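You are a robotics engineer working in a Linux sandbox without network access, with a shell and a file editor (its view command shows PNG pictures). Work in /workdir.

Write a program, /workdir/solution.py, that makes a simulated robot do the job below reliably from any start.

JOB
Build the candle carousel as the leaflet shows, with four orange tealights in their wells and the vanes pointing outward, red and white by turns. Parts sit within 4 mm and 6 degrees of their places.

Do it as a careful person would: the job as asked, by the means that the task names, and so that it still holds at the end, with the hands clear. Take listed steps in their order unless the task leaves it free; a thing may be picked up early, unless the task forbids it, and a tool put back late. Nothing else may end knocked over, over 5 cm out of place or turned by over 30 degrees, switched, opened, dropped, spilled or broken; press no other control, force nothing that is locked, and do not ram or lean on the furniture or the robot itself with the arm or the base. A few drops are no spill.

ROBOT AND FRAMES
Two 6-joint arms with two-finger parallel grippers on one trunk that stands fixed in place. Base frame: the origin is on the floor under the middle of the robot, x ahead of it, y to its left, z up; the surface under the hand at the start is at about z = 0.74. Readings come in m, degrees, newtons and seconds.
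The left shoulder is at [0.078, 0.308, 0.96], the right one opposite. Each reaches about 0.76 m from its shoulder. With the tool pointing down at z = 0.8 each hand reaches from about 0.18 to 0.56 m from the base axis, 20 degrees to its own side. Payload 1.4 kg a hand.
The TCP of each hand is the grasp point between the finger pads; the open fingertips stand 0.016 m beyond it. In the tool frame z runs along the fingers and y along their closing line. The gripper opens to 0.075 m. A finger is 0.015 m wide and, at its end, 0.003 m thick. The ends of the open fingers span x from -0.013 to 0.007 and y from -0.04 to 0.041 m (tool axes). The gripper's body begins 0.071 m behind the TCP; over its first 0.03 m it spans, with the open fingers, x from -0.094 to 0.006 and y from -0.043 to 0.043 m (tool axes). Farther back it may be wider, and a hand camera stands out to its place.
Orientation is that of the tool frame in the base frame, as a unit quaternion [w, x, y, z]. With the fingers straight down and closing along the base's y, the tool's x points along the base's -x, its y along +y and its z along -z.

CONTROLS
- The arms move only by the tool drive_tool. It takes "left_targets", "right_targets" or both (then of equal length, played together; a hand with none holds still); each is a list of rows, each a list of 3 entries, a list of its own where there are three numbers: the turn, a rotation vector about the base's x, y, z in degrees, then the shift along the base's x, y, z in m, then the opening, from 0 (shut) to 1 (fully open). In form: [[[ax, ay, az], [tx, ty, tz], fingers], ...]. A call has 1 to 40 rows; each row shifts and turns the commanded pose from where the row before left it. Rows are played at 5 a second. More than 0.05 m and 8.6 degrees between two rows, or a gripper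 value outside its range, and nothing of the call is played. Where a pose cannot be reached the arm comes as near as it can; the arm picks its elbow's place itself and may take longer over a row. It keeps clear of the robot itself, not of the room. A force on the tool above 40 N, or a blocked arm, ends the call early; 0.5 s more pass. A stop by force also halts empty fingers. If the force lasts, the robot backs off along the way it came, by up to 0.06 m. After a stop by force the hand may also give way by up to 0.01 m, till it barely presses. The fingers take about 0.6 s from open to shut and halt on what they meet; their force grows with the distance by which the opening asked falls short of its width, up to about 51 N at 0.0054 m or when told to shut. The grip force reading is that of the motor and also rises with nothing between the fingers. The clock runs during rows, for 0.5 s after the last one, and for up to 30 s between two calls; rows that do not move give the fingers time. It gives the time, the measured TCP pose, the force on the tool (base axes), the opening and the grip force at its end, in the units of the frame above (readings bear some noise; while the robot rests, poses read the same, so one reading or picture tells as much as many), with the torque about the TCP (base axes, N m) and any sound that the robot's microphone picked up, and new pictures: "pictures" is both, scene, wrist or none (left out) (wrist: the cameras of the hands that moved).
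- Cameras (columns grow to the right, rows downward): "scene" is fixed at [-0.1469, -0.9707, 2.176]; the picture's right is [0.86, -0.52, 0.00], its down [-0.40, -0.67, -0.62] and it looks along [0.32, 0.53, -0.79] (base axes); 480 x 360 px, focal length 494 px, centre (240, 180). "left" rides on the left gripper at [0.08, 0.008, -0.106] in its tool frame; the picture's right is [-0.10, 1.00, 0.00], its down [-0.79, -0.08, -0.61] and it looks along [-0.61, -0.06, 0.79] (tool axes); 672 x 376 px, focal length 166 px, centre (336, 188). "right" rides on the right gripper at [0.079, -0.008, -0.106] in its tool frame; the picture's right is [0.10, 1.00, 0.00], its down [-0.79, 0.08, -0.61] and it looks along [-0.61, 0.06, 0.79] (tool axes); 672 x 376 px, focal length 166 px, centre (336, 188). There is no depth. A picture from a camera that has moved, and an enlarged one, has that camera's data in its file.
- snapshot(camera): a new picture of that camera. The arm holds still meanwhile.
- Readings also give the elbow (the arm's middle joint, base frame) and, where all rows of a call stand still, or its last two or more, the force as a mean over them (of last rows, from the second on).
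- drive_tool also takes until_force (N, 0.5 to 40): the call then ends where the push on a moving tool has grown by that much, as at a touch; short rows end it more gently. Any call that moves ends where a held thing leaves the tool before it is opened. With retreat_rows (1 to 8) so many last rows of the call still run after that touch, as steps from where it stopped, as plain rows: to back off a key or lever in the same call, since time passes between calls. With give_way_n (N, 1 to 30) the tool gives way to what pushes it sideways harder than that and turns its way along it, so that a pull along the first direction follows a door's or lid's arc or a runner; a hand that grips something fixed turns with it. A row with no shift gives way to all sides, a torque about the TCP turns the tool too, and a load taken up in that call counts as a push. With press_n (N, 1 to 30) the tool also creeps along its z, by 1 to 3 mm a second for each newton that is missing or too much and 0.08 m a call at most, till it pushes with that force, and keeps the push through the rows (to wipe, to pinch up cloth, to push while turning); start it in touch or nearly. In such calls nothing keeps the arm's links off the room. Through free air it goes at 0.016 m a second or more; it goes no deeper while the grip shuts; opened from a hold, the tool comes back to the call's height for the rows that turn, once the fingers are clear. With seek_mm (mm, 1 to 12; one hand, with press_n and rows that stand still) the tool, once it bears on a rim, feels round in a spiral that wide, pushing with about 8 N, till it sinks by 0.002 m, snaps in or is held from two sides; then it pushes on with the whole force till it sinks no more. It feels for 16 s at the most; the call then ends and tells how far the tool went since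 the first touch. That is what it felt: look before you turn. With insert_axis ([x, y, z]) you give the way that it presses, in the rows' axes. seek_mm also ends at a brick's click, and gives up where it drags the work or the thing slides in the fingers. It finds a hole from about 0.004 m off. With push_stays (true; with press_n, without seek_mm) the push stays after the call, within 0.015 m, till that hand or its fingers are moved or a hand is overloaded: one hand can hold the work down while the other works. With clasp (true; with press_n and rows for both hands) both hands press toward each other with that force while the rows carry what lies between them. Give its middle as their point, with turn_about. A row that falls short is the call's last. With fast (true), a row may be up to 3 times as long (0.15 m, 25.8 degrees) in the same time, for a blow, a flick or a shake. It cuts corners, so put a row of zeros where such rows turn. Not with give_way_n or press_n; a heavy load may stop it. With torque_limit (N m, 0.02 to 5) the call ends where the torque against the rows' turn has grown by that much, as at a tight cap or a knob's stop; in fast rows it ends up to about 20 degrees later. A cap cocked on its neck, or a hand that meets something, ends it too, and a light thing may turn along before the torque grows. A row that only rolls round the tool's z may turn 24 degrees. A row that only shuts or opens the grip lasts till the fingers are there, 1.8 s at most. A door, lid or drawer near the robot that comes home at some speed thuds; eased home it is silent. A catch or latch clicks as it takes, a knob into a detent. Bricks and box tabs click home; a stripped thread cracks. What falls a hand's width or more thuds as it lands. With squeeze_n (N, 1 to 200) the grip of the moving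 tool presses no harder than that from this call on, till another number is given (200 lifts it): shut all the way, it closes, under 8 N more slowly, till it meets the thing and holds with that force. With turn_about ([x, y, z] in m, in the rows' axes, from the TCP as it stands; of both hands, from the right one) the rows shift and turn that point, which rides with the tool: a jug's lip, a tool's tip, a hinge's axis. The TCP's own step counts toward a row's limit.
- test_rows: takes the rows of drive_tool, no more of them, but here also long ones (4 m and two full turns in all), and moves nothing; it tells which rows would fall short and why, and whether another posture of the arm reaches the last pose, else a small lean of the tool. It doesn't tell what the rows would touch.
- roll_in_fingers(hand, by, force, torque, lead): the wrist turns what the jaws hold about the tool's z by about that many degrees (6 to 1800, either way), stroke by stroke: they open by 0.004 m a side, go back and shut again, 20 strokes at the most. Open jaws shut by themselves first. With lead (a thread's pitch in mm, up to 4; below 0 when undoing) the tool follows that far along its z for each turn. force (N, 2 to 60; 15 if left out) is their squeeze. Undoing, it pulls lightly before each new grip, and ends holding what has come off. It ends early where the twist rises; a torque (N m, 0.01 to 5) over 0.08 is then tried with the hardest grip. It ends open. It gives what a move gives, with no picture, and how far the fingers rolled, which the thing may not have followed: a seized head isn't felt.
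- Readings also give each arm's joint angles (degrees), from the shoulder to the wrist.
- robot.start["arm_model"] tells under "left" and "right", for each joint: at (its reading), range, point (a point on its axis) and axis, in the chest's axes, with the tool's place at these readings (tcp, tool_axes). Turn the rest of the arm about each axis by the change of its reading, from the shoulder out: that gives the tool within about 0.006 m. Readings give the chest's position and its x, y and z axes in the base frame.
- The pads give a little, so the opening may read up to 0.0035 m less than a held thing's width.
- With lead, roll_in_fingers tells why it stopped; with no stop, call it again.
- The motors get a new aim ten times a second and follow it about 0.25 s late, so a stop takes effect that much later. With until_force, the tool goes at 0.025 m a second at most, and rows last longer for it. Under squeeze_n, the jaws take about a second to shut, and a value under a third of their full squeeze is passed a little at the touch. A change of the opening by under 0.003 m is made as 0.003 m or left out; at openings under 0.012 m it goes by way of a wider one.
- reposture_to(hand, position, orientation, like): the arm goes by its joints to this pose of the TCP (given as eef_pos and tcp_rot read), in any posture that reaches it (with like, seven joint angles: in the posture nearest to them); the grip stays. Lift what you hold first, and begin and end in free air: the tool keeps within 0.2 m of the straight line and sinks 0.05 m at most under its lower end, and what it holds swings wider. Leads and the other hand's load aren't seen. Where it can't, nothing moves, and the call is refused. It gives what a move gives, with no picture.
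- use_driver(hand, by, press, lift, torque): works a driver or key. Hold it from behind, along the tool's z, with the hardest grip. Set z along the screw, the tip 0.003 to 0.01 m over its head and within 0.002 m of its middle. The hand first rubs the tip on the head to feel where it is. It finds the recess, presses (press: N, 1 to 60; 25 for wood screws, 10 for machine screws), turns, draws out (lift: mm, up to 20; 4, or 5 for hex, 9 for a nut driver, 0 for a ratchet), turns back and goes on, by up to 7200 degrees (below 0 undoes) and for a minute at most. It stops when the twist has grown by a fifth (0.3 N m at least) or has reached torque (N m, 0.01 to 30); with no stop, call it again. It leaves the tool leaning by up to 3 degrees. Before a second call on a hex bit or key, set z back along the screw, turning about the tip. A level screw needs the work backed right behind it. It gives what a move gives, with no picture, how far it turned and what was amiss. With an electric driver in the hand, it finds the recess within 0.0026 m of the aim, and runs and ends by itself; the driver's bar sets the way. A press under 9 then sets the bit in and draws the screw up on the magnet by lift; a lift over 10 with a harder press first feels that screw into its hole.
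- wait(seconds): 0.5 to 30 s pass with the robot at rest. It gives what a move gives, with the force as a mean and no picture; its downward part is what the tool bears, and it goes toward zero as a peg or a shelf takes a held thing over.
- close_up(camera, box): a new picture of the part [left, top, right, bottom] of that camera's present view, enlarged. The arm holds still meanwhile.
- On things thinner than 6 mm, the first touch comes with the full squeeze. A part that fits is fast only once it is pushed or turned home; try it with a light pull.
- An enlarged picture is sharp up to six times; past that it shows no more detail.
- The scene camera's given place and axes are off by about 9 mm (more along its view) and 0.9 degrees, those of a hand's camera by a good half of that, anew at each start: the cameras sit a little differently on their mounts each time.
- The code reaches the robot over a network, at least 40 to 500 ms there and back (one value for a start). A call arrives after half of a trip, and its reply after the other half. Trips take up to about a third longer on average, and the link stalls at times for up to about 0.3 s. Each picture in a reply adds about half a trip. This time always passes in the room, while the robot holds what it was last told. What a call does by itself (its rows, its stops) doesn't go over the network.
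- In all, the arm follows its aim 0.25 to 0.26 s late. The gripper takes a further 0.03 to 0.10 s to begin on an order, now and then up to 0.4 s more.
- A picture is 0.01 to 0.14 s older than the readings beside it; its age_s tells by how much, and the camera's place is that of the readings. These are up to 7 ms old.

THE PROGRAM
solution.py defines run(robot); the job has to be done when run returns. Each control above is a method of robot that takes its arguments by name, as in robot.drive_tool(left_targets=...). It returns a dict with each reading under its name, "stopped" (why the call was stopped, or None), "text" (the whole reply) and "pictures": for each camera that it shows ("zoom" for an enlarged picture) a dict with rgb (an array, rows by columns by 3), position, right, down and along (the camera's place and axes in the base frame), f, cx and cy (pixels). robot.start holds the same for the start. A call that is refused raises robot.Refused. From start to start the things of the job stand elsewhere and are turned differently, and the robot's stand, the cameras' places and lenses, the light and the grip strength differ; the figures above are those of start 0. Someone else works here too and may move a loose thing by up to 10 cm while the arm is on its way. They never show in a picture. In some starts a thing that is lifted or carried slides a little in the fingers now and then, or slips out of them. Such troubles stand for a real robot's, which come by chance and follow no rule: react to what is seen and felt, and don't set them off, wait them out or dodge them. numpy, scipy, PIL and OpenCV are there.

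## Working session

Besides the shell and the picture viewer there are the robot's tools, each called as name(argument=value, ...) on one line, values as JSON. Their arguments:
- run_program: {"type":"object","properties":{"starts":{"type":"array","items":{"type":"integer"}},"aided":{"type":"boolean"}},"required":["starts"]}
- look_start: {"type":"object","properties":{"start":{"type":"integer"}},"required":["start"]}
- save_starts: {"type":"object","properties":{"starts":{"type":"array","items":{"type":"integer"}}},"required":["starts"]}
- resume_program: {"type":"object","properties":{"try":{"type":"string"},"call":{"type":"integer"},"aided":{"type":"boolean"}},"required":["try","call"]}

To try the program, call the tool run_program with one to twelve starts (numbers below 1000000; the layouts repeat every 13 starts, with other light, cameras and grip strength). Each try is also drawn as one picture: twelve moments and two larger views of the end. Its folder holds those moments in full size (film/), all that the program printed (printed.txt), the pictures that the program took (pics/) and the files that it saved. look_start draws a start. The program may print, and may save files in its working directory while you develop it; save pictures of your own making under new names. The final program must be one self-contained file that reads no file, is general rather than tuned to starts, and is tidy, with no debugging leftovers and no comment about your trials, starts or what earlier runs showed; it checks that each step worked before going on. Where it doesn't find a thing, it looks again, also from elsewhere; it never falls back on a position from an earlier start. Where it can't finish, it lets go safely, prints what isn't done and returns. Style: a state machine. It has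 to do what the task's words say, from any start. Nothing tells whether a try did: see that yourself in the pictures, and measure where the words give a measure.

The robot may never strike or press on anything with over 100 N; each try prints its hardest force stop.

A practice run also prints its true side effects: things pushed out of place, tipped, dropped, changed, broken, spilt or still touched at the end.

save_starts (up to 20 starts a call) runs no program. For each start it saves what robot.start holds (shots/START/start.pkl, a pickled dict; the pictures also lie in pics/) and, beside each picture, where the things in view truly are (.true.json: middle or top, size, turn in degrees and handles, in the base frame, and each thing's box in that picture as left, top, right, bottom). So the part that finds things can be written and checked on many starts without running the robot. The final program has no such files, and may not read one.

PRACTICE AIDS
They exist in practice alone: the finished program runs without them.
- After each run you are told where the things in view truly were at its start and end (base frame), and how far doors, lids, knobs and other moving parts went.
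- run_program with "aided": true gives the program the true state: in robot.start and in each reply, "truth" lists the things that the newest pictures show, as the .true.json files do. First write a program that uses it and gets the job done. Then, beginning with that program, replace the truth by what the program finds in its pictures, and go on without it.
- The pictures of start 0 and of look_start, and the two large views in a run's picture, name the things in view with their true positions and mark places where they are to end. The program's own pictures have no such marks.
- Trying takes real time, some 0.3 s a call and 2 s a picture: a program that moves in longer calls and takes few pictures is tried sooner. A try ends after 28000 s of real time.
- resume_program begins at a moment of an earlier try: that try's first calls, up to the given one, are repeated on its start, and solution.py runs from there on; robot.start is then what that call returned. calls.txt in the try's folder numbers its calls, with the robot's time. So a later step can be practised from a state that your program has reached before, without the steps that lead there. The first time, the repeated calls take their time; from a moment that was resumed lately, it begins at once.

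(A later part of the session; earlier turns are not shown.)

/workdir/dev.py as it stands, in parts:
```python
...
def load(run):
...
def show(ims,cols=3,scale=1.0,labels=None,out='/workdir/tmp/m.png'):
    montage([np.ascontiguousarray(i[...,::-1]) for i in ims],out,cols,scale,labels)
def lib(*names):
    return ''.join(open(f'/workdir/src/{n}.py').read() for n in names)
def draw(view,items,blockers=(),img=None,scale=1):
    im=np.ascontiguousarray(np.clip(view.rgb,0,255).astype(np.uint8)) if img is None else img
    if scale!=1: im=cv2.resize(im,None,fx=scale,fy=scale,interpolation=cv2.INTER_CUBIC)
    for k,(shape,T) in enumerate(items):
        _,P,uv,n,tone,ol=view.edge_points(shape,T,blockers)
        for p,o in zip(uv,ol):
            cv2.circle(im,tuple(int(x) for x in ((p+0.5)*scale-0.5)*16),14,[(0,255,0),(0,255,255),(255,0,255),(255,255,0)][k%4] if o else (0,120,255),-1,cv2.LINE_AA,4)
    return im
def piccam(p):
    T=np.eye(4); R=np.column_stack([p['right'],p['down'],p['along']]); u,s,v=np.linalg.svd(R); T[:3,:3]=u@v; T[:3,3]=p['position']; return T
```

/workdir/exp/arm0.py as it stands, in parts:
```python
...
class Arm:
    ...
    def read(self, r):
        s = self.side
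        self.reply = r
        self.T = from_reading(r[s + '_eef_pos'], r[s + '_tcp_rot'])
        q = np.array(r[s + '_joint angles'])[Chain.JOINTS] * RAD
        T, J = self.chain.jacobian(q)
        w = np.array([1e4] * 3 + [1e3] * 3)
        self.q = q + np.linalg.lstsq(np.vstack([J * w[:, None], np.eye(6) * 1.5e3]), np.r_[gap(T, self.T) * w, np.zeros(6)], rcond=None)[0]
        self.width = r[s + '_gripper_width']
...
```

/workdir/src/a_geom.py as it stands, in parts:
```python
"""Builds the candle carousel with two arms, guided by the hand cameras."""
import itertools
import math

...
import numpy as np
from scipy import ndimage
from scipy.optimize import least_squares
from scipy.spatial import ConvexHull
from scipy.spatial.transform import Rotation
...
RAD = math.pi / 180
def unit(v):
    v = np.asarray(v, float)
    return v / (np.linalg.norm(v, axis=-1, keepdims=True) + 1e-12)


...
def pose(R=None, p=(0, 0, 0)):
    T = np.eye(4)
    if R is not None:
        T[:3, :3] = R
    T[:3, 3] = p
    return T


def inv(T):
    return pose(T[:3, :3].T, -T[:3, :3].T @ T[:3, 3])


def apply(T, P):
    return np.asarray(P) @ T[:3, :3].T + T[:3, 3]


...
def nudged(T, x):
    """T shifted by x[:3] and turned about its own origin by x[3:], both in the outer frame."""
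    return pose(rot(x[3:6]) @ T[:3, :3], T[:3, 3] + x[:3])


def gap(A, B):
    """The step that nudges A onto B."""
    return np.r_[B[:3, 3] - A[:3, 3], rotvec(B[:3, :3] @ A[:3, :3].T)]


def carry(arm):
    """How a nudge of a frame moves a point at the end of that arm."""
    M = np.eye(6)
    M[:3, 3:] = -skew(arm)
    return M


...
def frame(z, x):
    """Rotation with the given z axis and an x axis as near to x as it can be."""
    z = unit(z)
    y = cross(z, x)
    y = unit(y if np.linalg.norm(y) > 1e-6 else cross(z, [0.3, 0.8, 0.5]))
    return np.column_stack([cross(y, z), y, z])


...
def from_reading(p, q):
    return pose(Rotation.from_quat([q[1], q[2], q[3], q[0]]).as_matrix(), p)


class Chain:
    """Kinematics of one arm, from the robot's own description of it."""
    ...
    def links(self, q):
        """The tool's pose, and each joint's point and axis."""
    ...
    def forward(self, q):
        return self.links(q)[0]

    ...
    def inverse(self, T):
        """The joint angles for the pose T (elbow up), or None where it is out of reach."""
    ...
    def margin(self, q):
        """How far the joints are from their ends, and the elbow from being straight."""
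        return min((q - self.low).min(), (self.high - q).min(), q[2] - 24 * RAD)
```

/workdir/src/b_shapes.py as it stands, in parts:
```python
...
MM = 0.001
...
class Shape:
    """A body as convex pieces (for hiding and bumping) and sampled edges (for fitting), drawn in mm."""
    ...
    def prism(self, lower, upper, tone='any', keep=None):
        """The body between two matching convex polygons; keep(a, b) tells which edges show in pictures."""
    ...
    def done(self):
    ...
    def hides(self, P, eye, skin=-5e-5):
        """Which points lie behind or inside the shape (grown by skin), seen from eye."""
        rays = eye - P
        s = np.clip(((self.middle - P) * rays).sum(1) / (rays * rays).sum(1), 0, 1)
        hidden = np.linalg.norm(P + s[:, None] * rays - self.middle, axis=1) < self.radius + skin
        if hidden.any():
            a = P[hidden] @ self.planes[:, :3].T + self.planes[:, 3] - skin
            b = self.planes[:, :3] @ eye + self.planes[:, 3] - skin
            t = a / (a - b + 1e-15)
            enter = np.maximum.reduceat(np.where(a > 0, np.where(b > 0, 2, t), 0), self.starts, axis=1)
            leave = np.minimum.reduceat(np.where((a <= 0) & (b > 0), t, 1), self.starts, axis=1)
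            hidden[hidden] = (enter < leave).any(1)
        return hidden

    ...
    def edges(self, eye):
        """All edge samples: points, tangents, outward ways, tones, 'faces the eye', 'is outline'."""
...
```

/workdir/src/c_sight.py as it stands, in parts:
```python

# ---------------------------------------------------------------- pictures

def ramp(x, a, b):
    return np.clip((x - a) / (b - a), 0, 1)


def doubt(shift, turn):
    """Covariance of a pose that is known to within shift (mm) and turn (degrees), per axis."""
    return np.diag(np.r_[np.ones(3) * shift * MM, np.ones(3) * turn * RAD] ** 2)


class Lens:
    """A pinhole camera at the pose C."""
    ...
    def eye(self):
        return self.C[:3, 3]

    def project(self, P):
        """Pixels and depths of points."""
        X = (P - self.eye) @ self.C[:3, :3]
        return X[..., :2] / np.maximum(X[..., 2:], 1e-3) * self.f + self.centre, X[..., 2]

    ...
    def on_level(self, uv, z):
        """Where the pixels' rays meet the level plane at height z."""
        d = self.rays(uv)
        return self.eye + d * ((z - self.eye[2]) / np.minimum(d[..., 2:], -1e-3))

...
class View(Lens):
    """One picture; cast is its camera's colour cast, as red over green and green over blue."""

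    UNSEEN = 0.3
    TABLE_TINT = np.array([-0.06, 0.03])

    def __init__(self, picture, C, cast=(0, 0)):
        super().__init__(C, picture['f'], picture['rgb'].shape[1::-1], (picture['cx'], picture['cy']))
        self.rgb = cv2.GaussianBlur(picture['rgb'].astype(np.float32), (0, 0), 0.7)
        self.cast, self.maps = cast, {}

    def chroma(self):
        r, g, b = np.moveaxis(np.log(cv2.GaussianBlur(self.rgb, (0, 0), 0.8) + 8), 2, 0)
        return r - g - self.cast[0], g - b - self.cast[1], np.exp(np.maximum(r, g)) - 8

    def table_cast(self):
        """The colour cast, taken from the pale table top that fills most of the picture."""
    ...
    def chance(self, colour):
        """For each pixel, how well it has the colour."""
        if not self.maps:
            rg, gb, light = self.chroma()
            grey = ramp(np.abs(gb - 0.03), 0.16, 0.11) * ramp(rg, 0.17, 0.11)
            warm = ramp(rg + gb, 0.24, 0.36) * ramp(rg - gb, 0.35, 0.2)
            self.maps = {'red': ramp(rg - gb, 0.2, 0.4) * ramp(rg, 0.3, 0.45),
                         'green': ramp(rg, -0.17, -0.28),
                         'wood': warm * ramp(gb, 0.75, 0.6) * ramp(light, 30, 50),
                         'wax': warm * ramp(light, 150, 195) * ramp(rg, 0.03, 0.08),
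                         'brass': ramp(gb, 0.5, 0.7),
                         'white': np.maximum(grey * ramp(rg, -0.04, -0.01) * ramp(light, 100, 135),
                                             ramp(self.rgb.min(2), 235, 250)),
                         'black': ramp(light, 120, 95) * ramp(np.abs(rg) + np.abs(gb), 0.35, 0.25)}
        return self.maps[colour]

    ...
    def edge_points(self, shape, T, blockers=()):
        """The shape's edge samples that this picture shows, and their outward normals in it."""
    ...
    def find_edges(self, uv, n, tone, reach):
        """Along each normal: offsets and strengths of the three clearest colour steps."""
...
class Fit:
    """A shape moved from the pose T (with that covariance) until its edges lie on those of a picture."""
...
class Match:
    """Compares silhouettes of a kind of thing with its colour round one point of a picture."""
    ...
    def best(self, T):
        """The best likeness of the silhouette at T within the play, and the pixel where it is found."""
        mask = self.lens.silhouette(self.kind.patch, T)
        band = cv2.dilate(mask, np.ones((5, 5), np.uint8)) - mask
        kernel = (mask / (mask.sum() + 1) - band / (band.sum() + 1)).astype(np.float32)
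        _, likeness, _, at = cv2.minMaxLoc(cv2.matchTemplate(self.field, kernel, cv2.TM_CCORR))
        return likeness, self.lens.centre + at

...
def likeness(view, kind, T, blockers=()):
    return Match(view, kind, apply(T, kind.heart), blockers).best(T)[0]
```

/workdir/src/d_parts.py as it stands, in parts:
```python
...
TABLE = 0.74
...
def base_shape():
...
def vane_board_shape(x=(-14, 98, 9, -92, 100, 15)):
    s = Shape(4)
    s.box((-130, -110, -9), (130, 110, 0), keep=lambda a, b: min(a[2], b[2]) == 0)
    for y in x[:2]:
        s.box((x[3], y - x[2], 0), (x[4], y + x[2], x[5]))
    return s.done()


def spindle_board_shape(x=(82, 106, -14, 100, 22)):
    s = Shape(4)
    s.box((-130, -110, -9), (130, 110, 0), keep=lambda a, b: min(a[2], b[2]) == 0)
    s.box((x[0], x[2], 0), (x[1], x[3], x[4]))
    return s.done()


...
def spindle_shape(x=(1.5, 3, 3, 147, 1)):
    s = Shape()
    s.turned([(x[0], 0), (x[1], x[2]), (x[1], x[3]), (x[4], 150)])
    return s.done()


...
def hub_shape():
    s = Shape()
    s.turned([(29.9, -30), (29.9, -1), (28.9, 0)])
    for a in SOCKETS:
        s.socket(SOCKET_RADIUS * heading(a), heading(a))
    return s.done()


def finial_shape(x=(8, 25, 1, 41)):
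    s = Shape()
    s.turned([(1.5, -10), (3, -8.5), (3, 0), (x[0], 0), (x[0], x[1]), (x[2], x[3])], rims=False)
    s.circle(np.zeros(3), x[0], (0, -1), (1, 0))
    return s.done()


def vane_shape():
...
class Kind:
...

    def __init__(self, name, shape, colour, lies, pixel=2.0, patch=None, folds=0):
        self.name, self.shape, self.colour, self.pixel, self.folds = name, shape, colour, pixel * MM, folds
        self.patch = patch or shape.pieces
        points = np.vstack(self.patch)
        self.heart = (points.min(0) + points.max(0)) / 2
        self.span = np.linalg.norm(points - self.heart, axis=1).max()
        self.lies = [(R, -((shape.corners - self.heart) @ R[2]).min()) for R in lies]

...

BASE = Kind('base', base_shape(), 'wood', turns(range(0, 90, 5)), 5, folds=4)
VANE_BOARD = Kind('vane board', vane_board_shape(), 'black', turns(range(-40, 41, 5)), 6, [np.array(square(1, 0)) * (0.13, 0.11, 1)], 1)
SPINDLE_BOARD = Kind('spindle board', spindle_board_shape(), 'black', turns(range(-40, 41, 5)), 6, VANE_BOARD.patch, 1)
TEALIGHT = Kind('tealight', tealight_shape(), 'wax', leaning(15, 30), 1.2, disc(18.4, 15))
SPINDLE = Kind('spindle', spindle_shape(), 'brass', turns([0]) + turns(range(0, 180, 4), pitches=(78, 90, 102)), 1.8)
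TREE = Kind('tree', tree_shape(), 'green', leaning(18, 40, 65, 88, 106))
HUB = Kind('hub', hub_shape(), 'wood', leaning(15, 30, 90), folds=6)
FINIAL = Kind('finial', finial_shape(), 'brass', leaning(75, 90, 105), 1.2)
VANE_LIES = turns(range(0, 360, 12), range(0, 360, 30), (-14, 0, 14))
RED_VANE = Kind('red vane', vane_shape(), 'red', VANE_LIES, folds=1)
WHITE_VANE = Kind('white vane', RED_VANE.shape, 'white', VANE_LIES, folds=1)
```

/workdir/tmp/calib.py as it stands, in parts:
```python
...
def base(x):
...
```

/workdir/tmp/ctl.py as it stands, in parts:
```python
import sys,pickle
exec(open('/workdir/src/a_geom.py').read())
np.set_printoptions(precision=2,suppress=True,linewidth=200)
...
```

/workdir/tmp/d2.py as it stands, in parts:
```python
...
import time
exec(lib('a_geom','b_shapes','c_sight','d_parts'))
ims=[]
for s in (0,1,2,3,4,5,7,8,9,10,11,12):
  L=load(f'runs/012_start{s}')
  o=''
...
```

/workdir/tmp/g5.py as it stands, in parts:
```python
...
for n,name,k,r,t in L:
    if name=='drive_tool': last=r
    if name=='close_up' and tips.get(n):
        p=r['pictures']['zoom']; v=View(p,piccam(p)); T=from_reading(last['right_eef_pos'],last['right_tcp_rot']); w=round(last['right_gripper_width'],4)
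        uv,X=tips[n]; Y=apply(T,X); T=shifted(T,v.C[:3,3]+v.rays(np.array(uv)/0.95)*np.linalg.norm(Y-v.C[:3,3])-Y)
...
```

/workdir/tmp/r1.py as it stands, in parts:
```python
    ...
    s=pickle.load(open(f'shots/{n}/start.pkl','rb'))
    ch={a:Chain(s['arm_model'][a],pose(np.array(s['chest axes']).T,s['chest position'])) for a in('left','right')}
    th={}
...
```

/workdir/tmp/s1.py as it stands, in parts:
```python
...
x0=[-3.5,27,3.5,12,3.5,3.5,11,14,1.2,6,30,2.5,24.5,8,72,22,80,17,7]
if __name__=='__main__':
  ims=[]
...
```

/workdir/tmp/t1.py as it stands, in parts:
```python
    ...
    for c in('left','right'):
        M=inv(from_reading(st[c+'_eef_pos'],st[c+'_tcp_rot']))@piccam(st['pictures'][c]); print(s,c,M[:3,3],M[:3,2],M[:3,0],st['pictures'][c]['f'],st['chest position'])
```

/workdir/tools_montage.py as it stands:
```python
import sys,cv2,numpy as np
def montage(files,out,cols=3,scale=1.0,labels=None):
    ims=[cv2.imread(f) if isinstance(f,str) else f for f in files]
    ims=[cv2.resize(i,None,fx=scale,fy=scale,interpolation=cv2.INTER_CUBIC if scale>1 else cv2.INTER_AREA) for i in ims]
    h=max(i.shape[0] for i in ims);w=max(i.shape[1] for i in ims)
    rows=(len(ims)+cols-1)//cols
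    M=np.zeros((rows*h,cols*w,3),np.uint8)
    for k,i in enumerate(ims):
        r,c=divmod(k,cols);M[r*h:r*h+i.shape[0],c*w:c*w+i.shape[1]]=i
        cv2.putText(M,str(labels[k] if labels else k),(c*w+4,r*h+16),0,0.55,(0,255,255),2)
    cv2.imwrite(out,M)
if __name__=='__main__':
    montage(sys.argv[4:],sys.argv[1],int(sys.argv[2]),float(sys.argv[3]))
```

View /workdir/tmp/m.png

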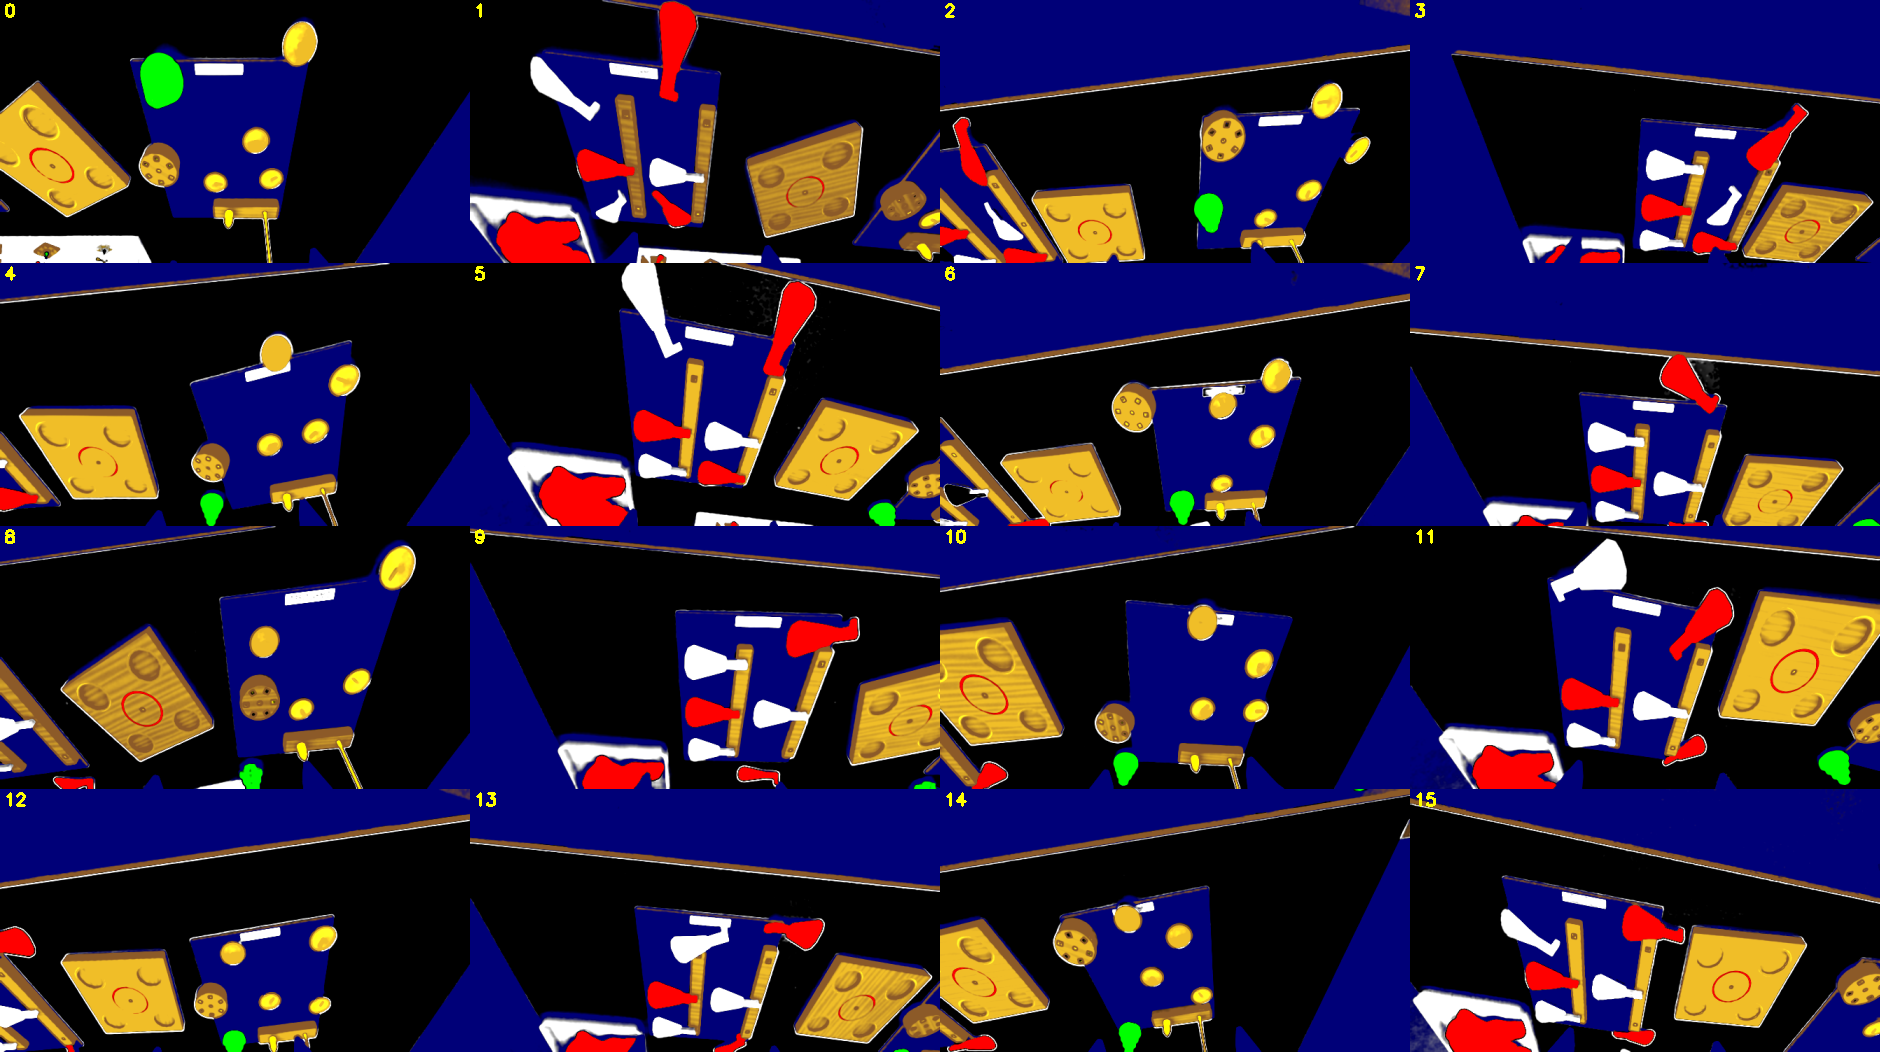

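```bash
cd /workdir && python3 - <<'E'
s=open('/workdir/src/c_sight.py').read()
s=s.replace("TABLE_TINT = np.array([-0.06, 0.03])","TABLE_TINT = np.array([-0.06, 0.06])")
s=s.replace("grey = ramp(np.abs(gb - 0.03), 0.16, 0.11)","grey = ramp(np.abs(gb - 0.05), 0.16, 0.11)")
s=s.replace("ramp(self.rgb.min(2), 235, 250)),","ramp(self.rgb[..., 0], 238, 250) * ramp(self.rgb[..., 2], 205, 220)),")
open('/workdir/src/c_sight.py','w').write(s)
s=open('/workdir/src/a_geom.py').read()
s=s.replace("import itertools\n","import functools\nimport itertools\n").replace("from scipy import ndimage\nfrom scipy.optimize import least_squares\n","from scipy import ndimage\nfrom scipy.linalg import block_diag\n")
open('/workdir/src/a_geom.py','w').write(s)
E
cat > src/e_belief.py <<'E'


# ---------------------------------------------------------------- what is known, and how well

class Setback(Exception):
    """A step did not work out."""


class Belief:
    """One Kalman filter over the flaws of both arms and the poses of all things."""

    def __init__(self):
        self.P, self.members = np.zeros((0, 0)), []

    def enrol(self, member, covariance):
        n = len(self.P)
        self.P = block_diag(self.P, covariance)
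        self.members.append(member)
        return slice(n, len(self.P))

    def correct(self, H, values, noise):
        PH = self.P @ H.T
        gain = PH @ np.linalg.inv(H @ PH + noise)
        self.P = self.P - gain @ PH.T
        self.P = (self.P + self.P.T) / 2
        for member in self.members:
            member.absorb(gain[member.slot] @ values)

    def fade(self, slot, keep, covariance):
        """Keeps only that share of what is known of the slot, and adds new doubt."""
        self.P[slot] *= np.reshape(keep, (-1, 1))
        self.P[:, slot] *= keep
        self.P[slot, slot] += covariance


class Node:
    """A frame that rides on a parent frame, or stands in the room if it has none."""

    def __init__(self, belief, local, parent, covariance):
        self.belief, self.local, self.parent = belief, local, parent
        self.slot = belief.enrol(self, covariance)

    @property
    def T(self):
        return self.parent.T @ self.local if self.parent else self.local

    def absorb(self, step):
        self.local = nudged(self.local, step)

    def own_jacobian(self):
        return np.eye(6)

    def jacobian(self, point):
        """How the filter's state shifts this frame at a point of the room, and turns it."""
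        J = self.parent.jacobian(point) if self.parent else np.zeros((6, len(self.belief.P)))
        J[:, self.slot] += carry(point - self.T[:3, 3]) @ self.axes() @ self.own_jacobian()
        return J

    def axes(self):
        return np.kron(np.eye(2), self.parent.T[:3, :3] if self.parent else np.eye(3))

    def against(self, other):
        """The jacobian of this frame as seen from another."""
        point = self.T[:3, 3]
        return self.jacobian(point) - (other.jacobian(point) if other else 0)

    def attach(self, parent):
        """From now on the frame rides on that parent."""
        T, J, M = self.T, self.against(parent), np.eye(len(self.belief.P))
        self.parent, self.local = parent, inv(parent.T) @ T if parent else T
        M[self.slot] = self.axes().T @ J
        self.belief.P = M @ self.belief.P @ M.T

    def reset(self, local, parent, covariance):
        self.local, self.parent = local, parent
        self.belief.fade(self.slot, 0.0, covariance)

    def loosen(self, covariance):
        self.belief.fade(self.slot, 1.0, covariance)

    def rides_on(self, other):
        return self is other or bool(self.parent and self.parent.rides_on(other))


class Thing(Node):
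    """One thing of the job. seat is the name of its place once it has been put there."""

    def __init__(self, belief, kind):
        super().__init__(belief, np.eye(4), None, doubt(1, 1))
        self.kind, self.shape = kind, kind.shape
        self.known, self.seat, self.views = False, None, []

    @property
    def middle(self):
        return apply(self.T, self.shape.middle)
E
cat > src/f_arm.py <<'E'


# ---------------------------------------------------------------- arms

OPEN = 0.075
FINGERTIP = 0.016


@functools.lru_cache(maxsize=None)
def hand_shape(opening):
    """Fingers, rail and camera in the tool frame; the opening is in mm."""
    s = Shape(2)
    stations = [(16, -5, 0, 2.65), (1.7, -17.6, 0, 5.2), (-10.9, -29.1, 0.75, 7.4), (-26, -42.6, 1.6, 13.7),
                (-36, -53, 2.2, 17.9), (-50, -90, 3.1, 23.7)]
    for side in (1, -1):
        rings = [[(x, side * (opening / 2 + y), z) for x, y in ((6, inner), (back, inner), (back, outer), (6, outer))]
                 for z, back, inner, outer in stations]
        for a, b in zip(rings, rings[1:]):
            s.prism(a, b, 'dark', lambda p, q: p[2] == q[2] == 16 or (p[2] != q[2] and (q[2] > -40 or p[0] > 0)))
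        s.box((-94, side * opening / 2, -70), (6, side * (opening / 2 + 28), -50), None)
    s.box((-94, -45, -101), (6, 45, -70), None)
    s.box((-20, -13, -114), (66, 13, -98), None)
    s.box((66, -24, -124), (98, 24, -92), None)
    return s.done()


def hand(width):
    return hand_shape(round(width / MM))


class Arm(Node):
    """One arm. As a frame it is the tool, where it truly is; q are the true joint angles."""

    # The filter's flaws per joint: offset, sag under the load, play, and what is left over.
    FLAWS = np.array([[1.0, 1.0, 1.2, 2.5, 2.5, 2.5], [0, 0.08, 0.1, 0.5, 0.7, 0],
                      [0.04, 0.05, 0.05, 0.04, 0.04, 0.05], [0.07, 0.1, 0.15, 0.2, 0.15, 0.2]]) * RAD
    USUAL = np.array([[0] * 6, [0, 0.05, 0, 0.3, 0.4, 0], [-0.14, -0.05, -0.03, -0.04, -0.06, 0], [0] * 6]) * RAD
    # How far the aim has to lead a joint before it moves up or down, against its friction.
    FRICTION = np.array([[0.4, 1.5, 1.1, 1.2, 1.1, 0.8], [-0.4, -1.9, -1.7, -1.2, -1.1, -0.8]]) * RAD

    def __init__(self, robot, side, belief):
        self.robot, self.side, self.sign, self.belief = robot, side, 1 if side == 'left' else -1, belief
        start = robot.start
        self.chain = Chain(start['arm_model'][side], pose(np.array(start['chest axes']).T, start['chest position']))
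        self.shoulder = self.chain.points[0]
        lever = carry(-self.shoulder)
        self.parent = Node(belief, np.eye(4), None, lever @ doubt([1.5, 1.5, 5], [0.4, 0.7, 0.05]) @ lever.T)
        self.flaws = self.USUAL.copy()
        self.slot = belief.enrol(self, np.diag(self.FLAWS.ravel() ** 2))
        self.mount = pose(frame([-0.609, -0.06 * self.sign, 0.791], [-0.097 * self.sign, 0.9953, 0]),
                          [0.0798, 0.008 * self.sign, -0.1061])
        self.camera = Node(belief, self.mount, self, doubt([5, 3.5, 5], 0.6))
        self.motors, self.play = None, np.zeros(6)
        self.read(start)
        self.aim, self.opening, self.friction = self.motors.copy(), 1.0, self.FRICTION.copy()
        self.cast, self.held = np.zeros(2), None

    def absorb(self, step):
        self.flaws += step.reshape(4, 6)
        self.place()

    def place(self):
        self.q = self.motors + (self.flaws * self.weights).sum(0)
        self.local, self.J = self.chain.jacobian(self.q)

    def own_jacobian(self):
        return np.hstack([self.J * w for w in self.weights])

    def loads(self, q):
        """The torque of the arm's own weight at each joint."""
        T, P, A = self.chain.links(q)
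        masses = np.array([0, 1.24, 0.85, 0.46, 0.35, 0.6])
        places = np.array([P[0], (P[1] + P[2]) / 2, (P[2] + P[3]) / 2, (P[3] + P[4]) / 2, P[5], apply(T, (-0.044, 0, -0.09))])
        beyond = np.triu(np.ones((6, 6))) * masses
        levers = beyond @ places - beyond.sum(1)[:, None] * P
        return 9.81 * (levers[:, 0] * A[:, 1] - levers[:, 1] * A[:, 0])

    def follow(self, T, q):
        """Takes in where the motors are, from the tool's pose as read and rough joint angles."""
        guess, J = self.chain.jacobian(q)
        trust = np.repeat([1e4, 1e3], 3)
        q = q + np.linalg.lstsq(np.vstack([J * trust[:, None], np.eye(6) * 1.5e3]),
                                np.r_[gap(guess, T) * trust, np.zeros(6)], rcond=None)[0]
        if self.motors is not None:
            moved = q - self.motors
            self.play = np.clip(self.play + moved / (0.15 * RAD) * (np.abs(moved) > 0.05 * RAD), -1, 1)
            keep = np.exp(-(np.abs(moved) + 0.3 * np.abs(moved).max()) / (25 * RAD))
            self.flaws[3] *= keep
            self.belief.fade(slice(self.slot.stop - 6, self.slot.stop), keep, np.diag((1 - keep ** 2) * self.FLAWS[3] ** 2))
        self.motors, self.weights = q, np.array([np.ones(6), self.loads(q), self.play, np.ones(6)])
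        self.place()

    def read(self, reply):
        self.width = reply[self.side + '_gripper_width']
        self.follow(from_reading(reply[self.side + '_eef_pos'], reply[self.side + '_tcp_rot']),
                    np.array(reply[self.side + '_joint angles'])[Chain.JOINTS] * RAD)

    def motors_for(self, q):
        return q - self.flaws[0] - self.flaws[1] * self.loads(q) - self.flaws[2] * self.play - self.flaws[3]

    def pose_at(self, q):
        return self.parent.T @ self.chain.forward(q)

    def room(self, q):
        """How far the joints are from their ends and from postures that are hard to steer."""
        q = q - self.flaws[0]
        return min(self.chain.margin(q), q[4] - 12 * RAD, 168 * RAD - q[4])

    def solve(self, T, room=3 * RAD):
        q = self.chain.inverse(inv(self.parent.T) @ T)
        return q if q is not None and self.room(q) > room else None

    def view(self, picture):
        C = pose(frame(picture['along'], picture['right']), picture['position'])
        self.follow(C @ inv(self.mount), self.motors)
        return View(picture, self.camera.T, self.cast)

    def look(self, points, border=0.008):
        """A picture that shows the points as large as it can."""
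        whole = self.robot.start['pictures'][self.side]
        lens = Lens(self.camera.T, whole['f'], whole['rgb'].shape[1::-1], (whole['cx'], whole['cy']))
        uv, depth = lens.project(np.atleast_2d(points))
        low, high = (np.clip(uv + k * border * lens.f / np.maximum(depth, 0.03)[:, None], 0, lens.size) for k in (-1, 1))
        low, high = low.min(0), high.max(0)
        share = np.clip(((high - low) / lens.size).max(), max(1 / 6, lens.f * 0.22 * MM / max(depth.mean(), 0.03)), 1)
        half = lens.size * min(share, 1) / 2
        centre = np.clip((low + high) / 2, half, lens.size - half)
        box = [int(round(x)) for x in (*(centre - half), *(centre + half))]
        return self.view(self.robot.close_up(camera=self.side, box=box)['pictures']['zoom'])
E
cat > src/g_scene.py <<'E'


# ---------------------------------------------------------------- the scene

INVENTORY = [BASE, VANE_BOARD, SPINDLE_BOARD, HUB, TREE, FINIAL, SPINDLE] + [TEALIGHT] * 4 + [RED_VANE, WHITE_VANE] * 3
FLAT = (BASE, VANE_BOARD, SPINDLE_BOARD)
GRID = 0.003
WORK_AREA = np.stack(np.meshgrid(np.arange(0.1, 0.8, GRID), np.arange(-0.62, 0.66, GRID), TABLE + 0.02), -1)[:, :, 0]


class Scene:
    """Both arms and all things, kept up to date from the hand cameras."""

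    def __init__(self, robot):
        self.belief = Belief()
        self.arms = [Arm(robot, side, self.belief) for side in ('left', 'right')]
        self.things = [Thing(self.belief, kind) for kind in INVENTORY]
        self.base = self.things[0]

    def of_kind(self, kind):
        return [t for t in self.things if t.kind is kind]

    def other(self, arm):
        return self.arms[arm is self.arms[0]]

    def blockers(self, skip=None):
        found = [(t.shape, t.T) for t in self.things if t.known and t is not skip]
        return found + [(hand(arm.width), arm.T) for arm in self.arms if arm is not skip]

    def in_front(self, view, point, skip=None):
        """The blockers that may cover something at that point in the picture, or be taken for it."""
        return [(shape, T) for shape, T in self.blockers(skip)
                if apply(T, shape.corners)[:, 2].max() > point[2] - 0.004 or shape is BASE.shape]

    def measure(self, arm, view, node, shape, least=0.5, extra=None, blockers=None):
        """Fits the shape where the node is thought to be; a good fit corrects the belief."""
        view.C = arm.camera.T
        H = node.against(arm.camera)
        covariance = H @ self.belief.P @ H.T * 1.5 + doubt(0.2, 0.2)
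        fit = Fit(view, shape, node.T, covariance, self.blockers(node) if blockers is None else blockers)
        good = fit.support >= least and fit.shown > 0.12 and fit.surprise < 40
        if good:
            self.belief.correct(fit.rows @ H, fit.values, fit.noise * max(1.0, fit.surprise / 12))
            view.C = arm.camera.T
        return good, fit

    def seeds(self, view, kind):
        """Places where the picture has a spot of the kind's colour and size that nothing known explains."""
        known = [(t.shape, t.T) for t in self.things if t.known and t.kind not in FLAT[1:]]
        field = ramp(view.field(kind.colour, WORK_AREA, known + self.racks() * (kind.colour in ('wood', 'wax'))), 0.35, 0.9)
        size = kind.blob / GRID
        spots = ndimage.gaussian_filter(field, size) - ndimage.gaussian_filter(field, 2.2 * size)
        peaks = (spots == ndimage.maximum_filter(spots, int(kind.span / GRID))) & (spots > 0.12)
        return WORK_AREA[peaks][np.argsort(-spots[peaks])]

    def racks(self):
        return [(Pieces(t.shape.pieces[1:]), t.T) for t in self.things if t.known and t.kind in FLAT[1:]]

    def first_doubt(self, kind, view, T):
        """How well a silhouette tells the pose: well across the line of sight, poorly along it."""
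        if kind in FLAT:
            return doubt(12, 5)
        ray = unit(apply(T, kind.heart) - view.eye)
        covariance = doubt(2, 11)
        covariance[:3, :3] += np.outer(ray, ray) * (0.008 / ray[2]) ** 2
        lever = carry(T[:3, 3] - apply(T, kind.heart))
        return lever @ covariance @ lever.T

    def guesses(self, view, kind, point, skip=None):
        floor = TABLE + (0 if kind in FLAT else 0.006)
        if self.base.known and kind not in FLAT:
            top = view.on_level(view.project(point)[0], self.base.T[2, 3])
            floor = top[2] if np.abs(apply(inv(self.base.T), top)).max() < 0.075 else floor
        match = Match(view, kind, point, self.masks(kind, skip), 0.6)
        return match.guesses(floor, 8 if kind.folds == 1 else 4)

    def masks(self, kind, skip=None):
        """What has to be left out of the picture before the kind's colour is judged."""
        same = {'wax': ('wax', 'wood'), 'wood': ('wax', 'wood')}.get(kind.colour, (kind.colour,))
        masks = [(t.shape, t.T) for t in self.things if t.known and t is not skip and t.kind.colour in same]
        return masks + self.racks() * (len(same) > 1) + [(hand(arm.width), arm.T) for arm in self.arms]

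    def judge(self, kind, T, views, skip=None):
        """Refines a guess in each of the pictures in turn; gives how well they bear it out, and the result."""
        covariance, marks = self.first_doubt(kind, views[0], T), []
        blockers, masks = self.blockers(skip), self.masks(kind, skip)
        for view in views:
            fit = Fit(view, kind.shape, T, covariance, blockers)
            marks.append(math.sqrt(fit.support * max(likeness(view, kind, fit.T, masks), 0)))
            T, covariance = fit.T, fit.covariance + doubt(1.5, 1.5)
        return np.mean(marks), T
E
python3 - <<'E'
s=open('/workdir/src/d_parts.py').read()
s=s.replace('''        self.lies = [(R,''','''        self.blob = blob * MM
        self.lies = [(R,''').replace("def __init__(self, name, shape, colour, lies, pixel=2.0, patch=None, folds=0):","def __init__(self, name, shape, colour, blob, lies, pixel=2.0, patch=None, folds=0):")
for a,b in (("base_shape(), 'wood',","55"),("vane_board_shape(), 'black',","80"),("spindle_board_shape(), 'black',","80"),("'wax',","11"),("spindle_shape(), 'brass',","4"),("'green',","14"),("hub_shape(), 'wood',","18"),("finial_shape(), 'brass',","6"),("vane_shape(), 'red',","10"),("RED_VANE.shape, 'white',","10")):
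    assert a in s,a
    s=s.replace(a,a+' '+b+',')
open('/workdir/src/d_parts.py','w').write(s)
E
cat >> src/b_shapes.py <<'E'


class Pieces:
    """Some of a shape's pieces, good for silhouettes alone."""

    def __init__(self, pieces):
        self.pieces = pieces
E
cat > tmp/d3.py <<'E'
from dev import *
import time
exec(lib('a_geom','b_shapes','c_sight','d_parts','e_belief','f_arm','g_scene'))
class Fake: pass
def replay(s):
    L=load(f'runs/012_start{s}'); r=Fake(); r.start=L[0][3]; sc=Scene(r)
    for n,name,k,rep,tag in L[1:]:
        if 'left_eef_pos' in rep and name=='drive_tool':
            for a in sc.arms: a.read(rep)
        if rep['pictures']:
            a=sc.arms[k['camera']=='right']; v=a.view(list(rep['pictures'].values())[0])
            if tag=='wide0': a.cast=v.table_cast(); v.cast=a.cast
            yield sc,a,v,tag
if __name__=='__main__':
  ims=[]
  for s in map(int,sys.argv[1:]):
    for sc,a,v,tag in replay(s):
        if tag=='mid0':
          items=[]
          for kind in (BASE,FLAT[2 if a.side=='left' else 1]):
            t=time.time(); best=(0,None)
            for p in sc.seeds(v,kind)[:3]:
                for T in sc.guesses(v,kind,p):
                    m=sc.judge(kind,T,[v]); 
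                    if m[0]>best[0]: best=m
            print(s,a.side,kind.name,round(best[0],2),None if best[1] is None else best[1][:3,3],round(time.time()-t,2))
            if best[1] is not None: items.append((kind.shape,best[1]))
          ims.append(draw(v,items))
  show(ims,3,0.9)
E
./py tmp/d3.py 0 2 7
```

```text
Traceback (most recent call last):
  File "/workdir/tmp/d3.py", line 23, in <module>
    for T in sc.guesses(v,kind,p):
             ~~~~~~~~~~^^^^^^^^^^
  File "<string>", line 986, in guesses
  File "<string>", line 548, in guesses
  File "<string>", line 541, in best
cv2.error: OpenCV(4.12.0) /io/opencv/modules/imgproc/src/templmatch.cpp:1168: error: (-215:Assertion failed) (depth == CV_8U || depth == CV_32F) && type == _templ.type() && _img.dims() <= 2 in function 'matchTemplate'
```

View /workdir/tmp/m.png

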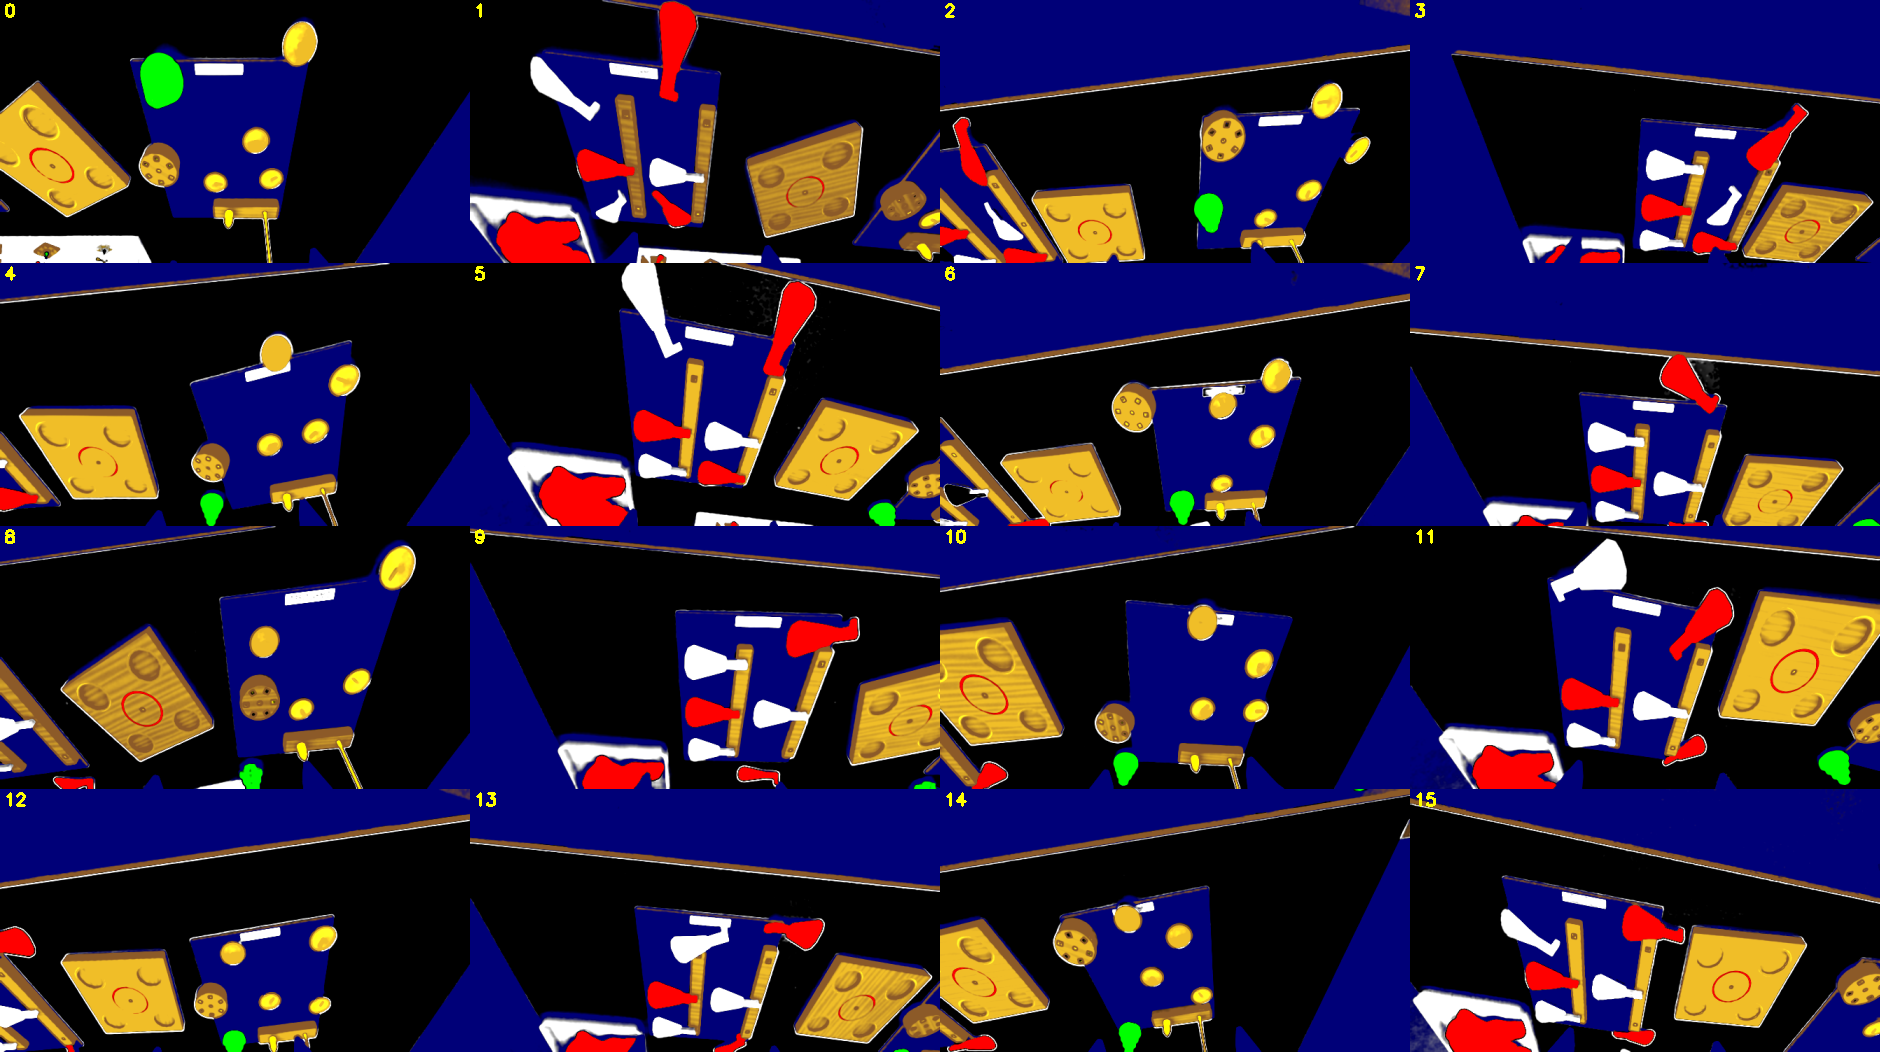

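```bash
cd /workdir && sed -i 's/return r - g - self.cast\[0\], g - b - self.cast\[1\], np.exp/return r - g - float(self.cast[0]), g - b - float(self.cast[1]), np.exp/' src/c_sight.py && ./py tmp/d3.py 0 1 2 3 4 5 7 8 9 10 11 12
```

```text
0 left base 0 None 0.09
0 left spindle board 0 None 0.09
0 right base 0 None 0.08
0 right vane board 0 None 0.08
1 left base 0 None 0.08
1 left spindle board 0 None 0.09
1 right base 0 None 0.06
1 right vane board 0 None 0.08
2 left base 0 None 0.07
2 left spindle board 0 None 0.08
2 right base 0 None 0.06
2 right vane board 0 None 0.09
3 left base 0 None 0.07
3 left spindle board 0 None 0.09
3 right base 0 None 0.06
3 right vane board 0 None 0.09
4 left base 0 None 0.07
4 left spindle board 0 None 0.08
4 right base 0 None 0.06
4 right vane board 0 None 0.09
5 left base 0 None 0.08
5 left spindle board 0 None 0.09
5 right base 0 None 0.06
5 right vane board 0 None 0.09
7 left base 0 None 0.08
7 left spindle board 0 None 0.09
7 right base 0 None 0.06
7 right vane board 0 None 0.09
8 left base 0 None 0.07
8 left spindle board 0 None 0.08
8 right base 0 None 0.06
8 right vane board 0 None 0.1
9 left base 0 None 0.08
9 left spindle board 0 None 0.09
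9 right base 0 None 0.06
9 right vane board 0 None 0.07
10 left base 0 None 0.08
10 left spindle board 0 None 0.09
10 right base 0 None 0.06
10 right vane board 0 None 0.09
11 left base 0 None 0.07
11 left spindle board 0 None 0.08
11 right base 0 None 0.06
11 right vane board 0 None 0.09
12 left base 0 None 0.08
12 left spindle board 0 None 0.09
12 right base 0 None 0.06
12 right vane board 0 None 0.1
```

```bash
cd /workdir && python3 - <<'E'
s=open('/workdir/src/f_arm.py').read()
s=s.replace("s.box((-20, -13, -114), (66, 13, -98), None)\n    s.box((66, -24, -124), (98, 24, -92), None)","s.box((-20, -13, -114), (45, 13, -98), None)\n    s.box((45, -23, -124), (99, 23, -89), None)")
open('/workdir/src/f_arm.py','w').write(s)
s=open('/workdir/src/b_shapes.py').read()
s=s.replace("hidden[hidden] = (enter < leave).any(1)","hidden[hidden] = ((enter < leave) & (np.maximum.reduceat(b, self.starts) > 0)).any(1)")
s=s.replace('"""Which points lie behind or inside the shape (grown by skin), seen from eye."""','"""Which points lie behind or inside the shape (grown by skin); a piece round the eye hides nothing."""')
open('/workdir/src/b_shapes.py','w').write(s)
E
./py tmp/d3.py 0 1 2 3 4 5 7 8 9 10 11 12
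```

```text
0 left base 0.87 [ 0.4617 -0.0723  0.7458] 0.21
0 left spindle board 0.75 [0.4768 0.223  0.735 ] 0.18
0 right base 0.92 [ 0.4739 -0.0846  0.763 ] 0.16
0 right vane board 0.68 [ 0.4506 -0.3304  0.7481] 0.17
1 left base 0.88 [ 0.4242 -0.0518  0.744 ] 0.23
1 left spindle board 0.75 [0.4449 0.2261 0.7358] 0.19
1 right base 0.93 [ 0.4758 -0.0654  0.7527] 0.16
1 right vane board 0.6 [ 0.459 -0.346  0.739] 0.17
2 left base 0.89 [0.4433 0.0111 0.7509] 0.16
2 left spindle board 0.73 [0.433  0.3166 0.7369] 0.14
2 right base 0.92 [0.4748 0.0131 0.7771] 0.14
2 right vane board 0.65 [ 0.4411 -0.2265  0.7514] 0.21
3 left base 0.85 [0.5531 0.0789 0.7742] 0.15
3 left spindle board 0.73 [0.5199 0.392  0.7517] 0.16
3 right base 0.85 [0.549  0.0773 0.7543] 0.15
3 right vane board 0.36 [ 0.3813 -0.148   0.7454] 0.17
4 left base 0.93 [0.4828 0.1199 0.7595] 0.18
4 left spindle board 0.76 [0.4844 0.4053 0.7481] 0.14
4 right base 0.71 [0.462  0.1355 0.767 ] 0.12
4 right vane board 0.67 [ 0.4541 -0.1314  0.7483] 0.24
5 left base 0.9 [0.477  0.0011 0.7654] 0.2
5 left spindle board 0.76 [0.4946 0.3107 0.7475] 0.15
5 right base 0.91 [ 0.4787 -0.0024  0.7511] 0.15
5 right vane board 0.64 [ 0.4443 -0.2566  0.7383] 0.21
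7 left base 0.87 [0.5618 0.0181 0.7597] 0.16
7 left spindle board 0.76 [0.5316 0.3179 0.7444] 0.14
7 right base 0.85 [0.5574 0.0228 0.7789] 0.14
7 right vane board 0.31 [ 0.4046 -0.2354  0.7491] 0.16
8 left base 0.93 [0.4525 0.0972 0.7731] 0.18
8 left spindle board 0.75 [0.4586 0.35   0.7528] 0.14
8 right base 0.77 [0.4616 0.1092 0.7589] 0.13
8 right vane board 0.68 [ 0.4688 -0.1737  0.7431] 0.24
9 left base 0.85 [ 0.4117 -0.0454  0.7738] 0.18
9 left spindle board 0.77 [0.4755 0.2765 0.7534] 0.18
9 right base 0.92 [ 0.3896 -0.0302  0.7644] 0.17
9 right vane board 0.65 [ 0.4593 -0.2688  0.7493] 0.15
10 left base 0.92 [0.4161 0.0798 0.7492] 0.19
10 left spindle board 0.76 [0.4363 0.3388 0.7369] 0.16
10 right base 0.8 [0.4248 0.0748 0.765 ] 0.14
10 right vane board 0.62 [ 0.4119 -0.2253  0.7512] 0.21
11 left base 0.91 [0.5176 0.0432 0.7598] 0.16
11 left spindle board 0.72 [0.5498 0.2928 0.7433] 0.14
11 right base 0.89 [0.5226 0.0491 0.7633] 0.15
11 right vane board 0.61 [ 0.5228 -0.2383  0.7506] 0.17
12 left base 0.81 [ 0.4602 -0.1048  0.7561] 0.15
12 left spindle board 0.79 [0.4995 0.1982 0.7306] 0.19
12 right base 0.93 [ 0.4783 -0.0929  0.7724] 0.16
12 right vane board 0.67 [ 0.5028 -0.3414  0.7458] 0.2
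```

```bash
cd /workdir && sed -i 's/match = Match(view, kind, point, self.masks(kind, skip), 0.6)/match = Match(view, kind, point, self.masks(kind, skip), 1.3 if kind in FLAT else 0.6)/' src/g_scene.py && cat > tmp/cal2.py <<'E'
__name__='x'
exec(open('tmp/d3.py').read())
def calibrate(build,x0,obs,rounds=3,sig=None,reach=3,verbose=True,cov=doubt(10,4)):
    x=np.array(x0,float); K=len(x); sig=np.ones(K)*3.0 if sig is None else np.array(sig,float)
    for it in range(rounds):
        S=build(x); Sd=[build(x+np.eye(K)[k]*1e-4) for k in range(K)]
        H=np.diag(1/sig**2); b=(np.array(x0)-x)/sig**2; rs=[]
        for i,o in enumerate(obs):
            v,T=o[:2]; bl=o[2] if len(o)>2 else ()
            T=o[1]=Fit(v,S,T,doubt(1.5,1.5),bl).T
            idx,P,uv,n,tone,ol=v.edge_points(S,T,bl)
            off,st=v.find_edges(uv,n,tone,reach)
            off,st=off[:,0],st[:,0]
            w=(st>0.03)*st/(st+0.08)/(1+(off/(reach/3))**2)**2*np.where(ol,1,0.5)
            eye=apply(inv(T),v.C[:3,3])
            Js=np.array([((v.project(apply(T,s.edges(eye)[0][idx]))[0]-uv)*n).sum(1)/1e-4 for s in Sd]).T
            Jp=np.array([((v.project(apply(nudged(T,np.eye(6)[k]*1e-5),P))[0]-uv)*n).sum(1)/1e-5 for k in range(6)]).T
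            Jp=np.c_[Jp,ol*1.0]
            A=(Jp.T*w)@Jp+np.diag(np.r_[1/np.diag(cov),30.]); B=(Js.T*w)@Jp
            H+=(Js.T*w)@Js-B@np.linalg.solve(A,B.T); b+=Js.T@(w*off)-B@np.linalg.solve(A,Jp.T@(w*off))
            rs.append(np.sqrt((w*off**2).sum()/w.sum()))
        x=x+np.linalg.solve(H,b)
        if verbose and (it==rounds-1): print(x.round(2),'\n sd',np.sqrt(np.diag(np.linalg.inv(H))).round(2),'rms',np.mean(rs).round(3))
    return x
E
cat > tmp/d4.py <<'E'
exec(open('tmp/cal2.py').read())
obs={'left':[],'right':[]}
for s in (0,1,2,3,4,5,7,8,9,10,11,12):
    for sc,a,v,tag in replay(s):
        if tag in('mid0',):
            kind=FLAT[2 if a.side=='left' else 1]; best=(0,None)
            for p in sc.seeds(v,kind)[:3]:
                for T in sc.guesses(v,kind,p):
                    m=sc.judge(kind,T,[v])
                    if m[0]>best[0]: best=m
            print(round(best[0],2),end=' ')
            if best[0]>0.55: obs[a.side].append([v,best[1]])
ims=[]
for side,f,x in(('right',vane_board_shape,(-14.01, 98.01, 9.01, -92.01, 100.01, 15.01)),('left',spindle_board_shape,(82.01, 106.02, -14.01, 100.03, 22.01))):
    for reach in(8,5,3): x=calibrate(f,x,obs[side],3,reach=reach,sig=[5]*len(x),verbose=reach==3)
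    ims+=[draw(o[0],[(f(x),o[1])]) for o in obs[side][:3]]
show(ims,3,0.9)
E
./py tmp/d4.py
```

```text
0.75 0.68 0.75 0.6 0.73 0.65 0.73 0.6 0.76 0.67 0.76 0.64 0.77 0.48 0.75 0.68 0.77 0.65 0.76 0.62 0.72 0.61 0.79 0.67 [-13.97 103.    10.86 -88.82 117.07   0.29] 
 sd [0.11 0.16 0.05 0.16 0.38 0.28] rms 0.306
[ 81.35 110.48 -20.38 100.98  21.18] 
 sd [0.24 0.3  0.17 0.18 0.21] rms 0.294
```

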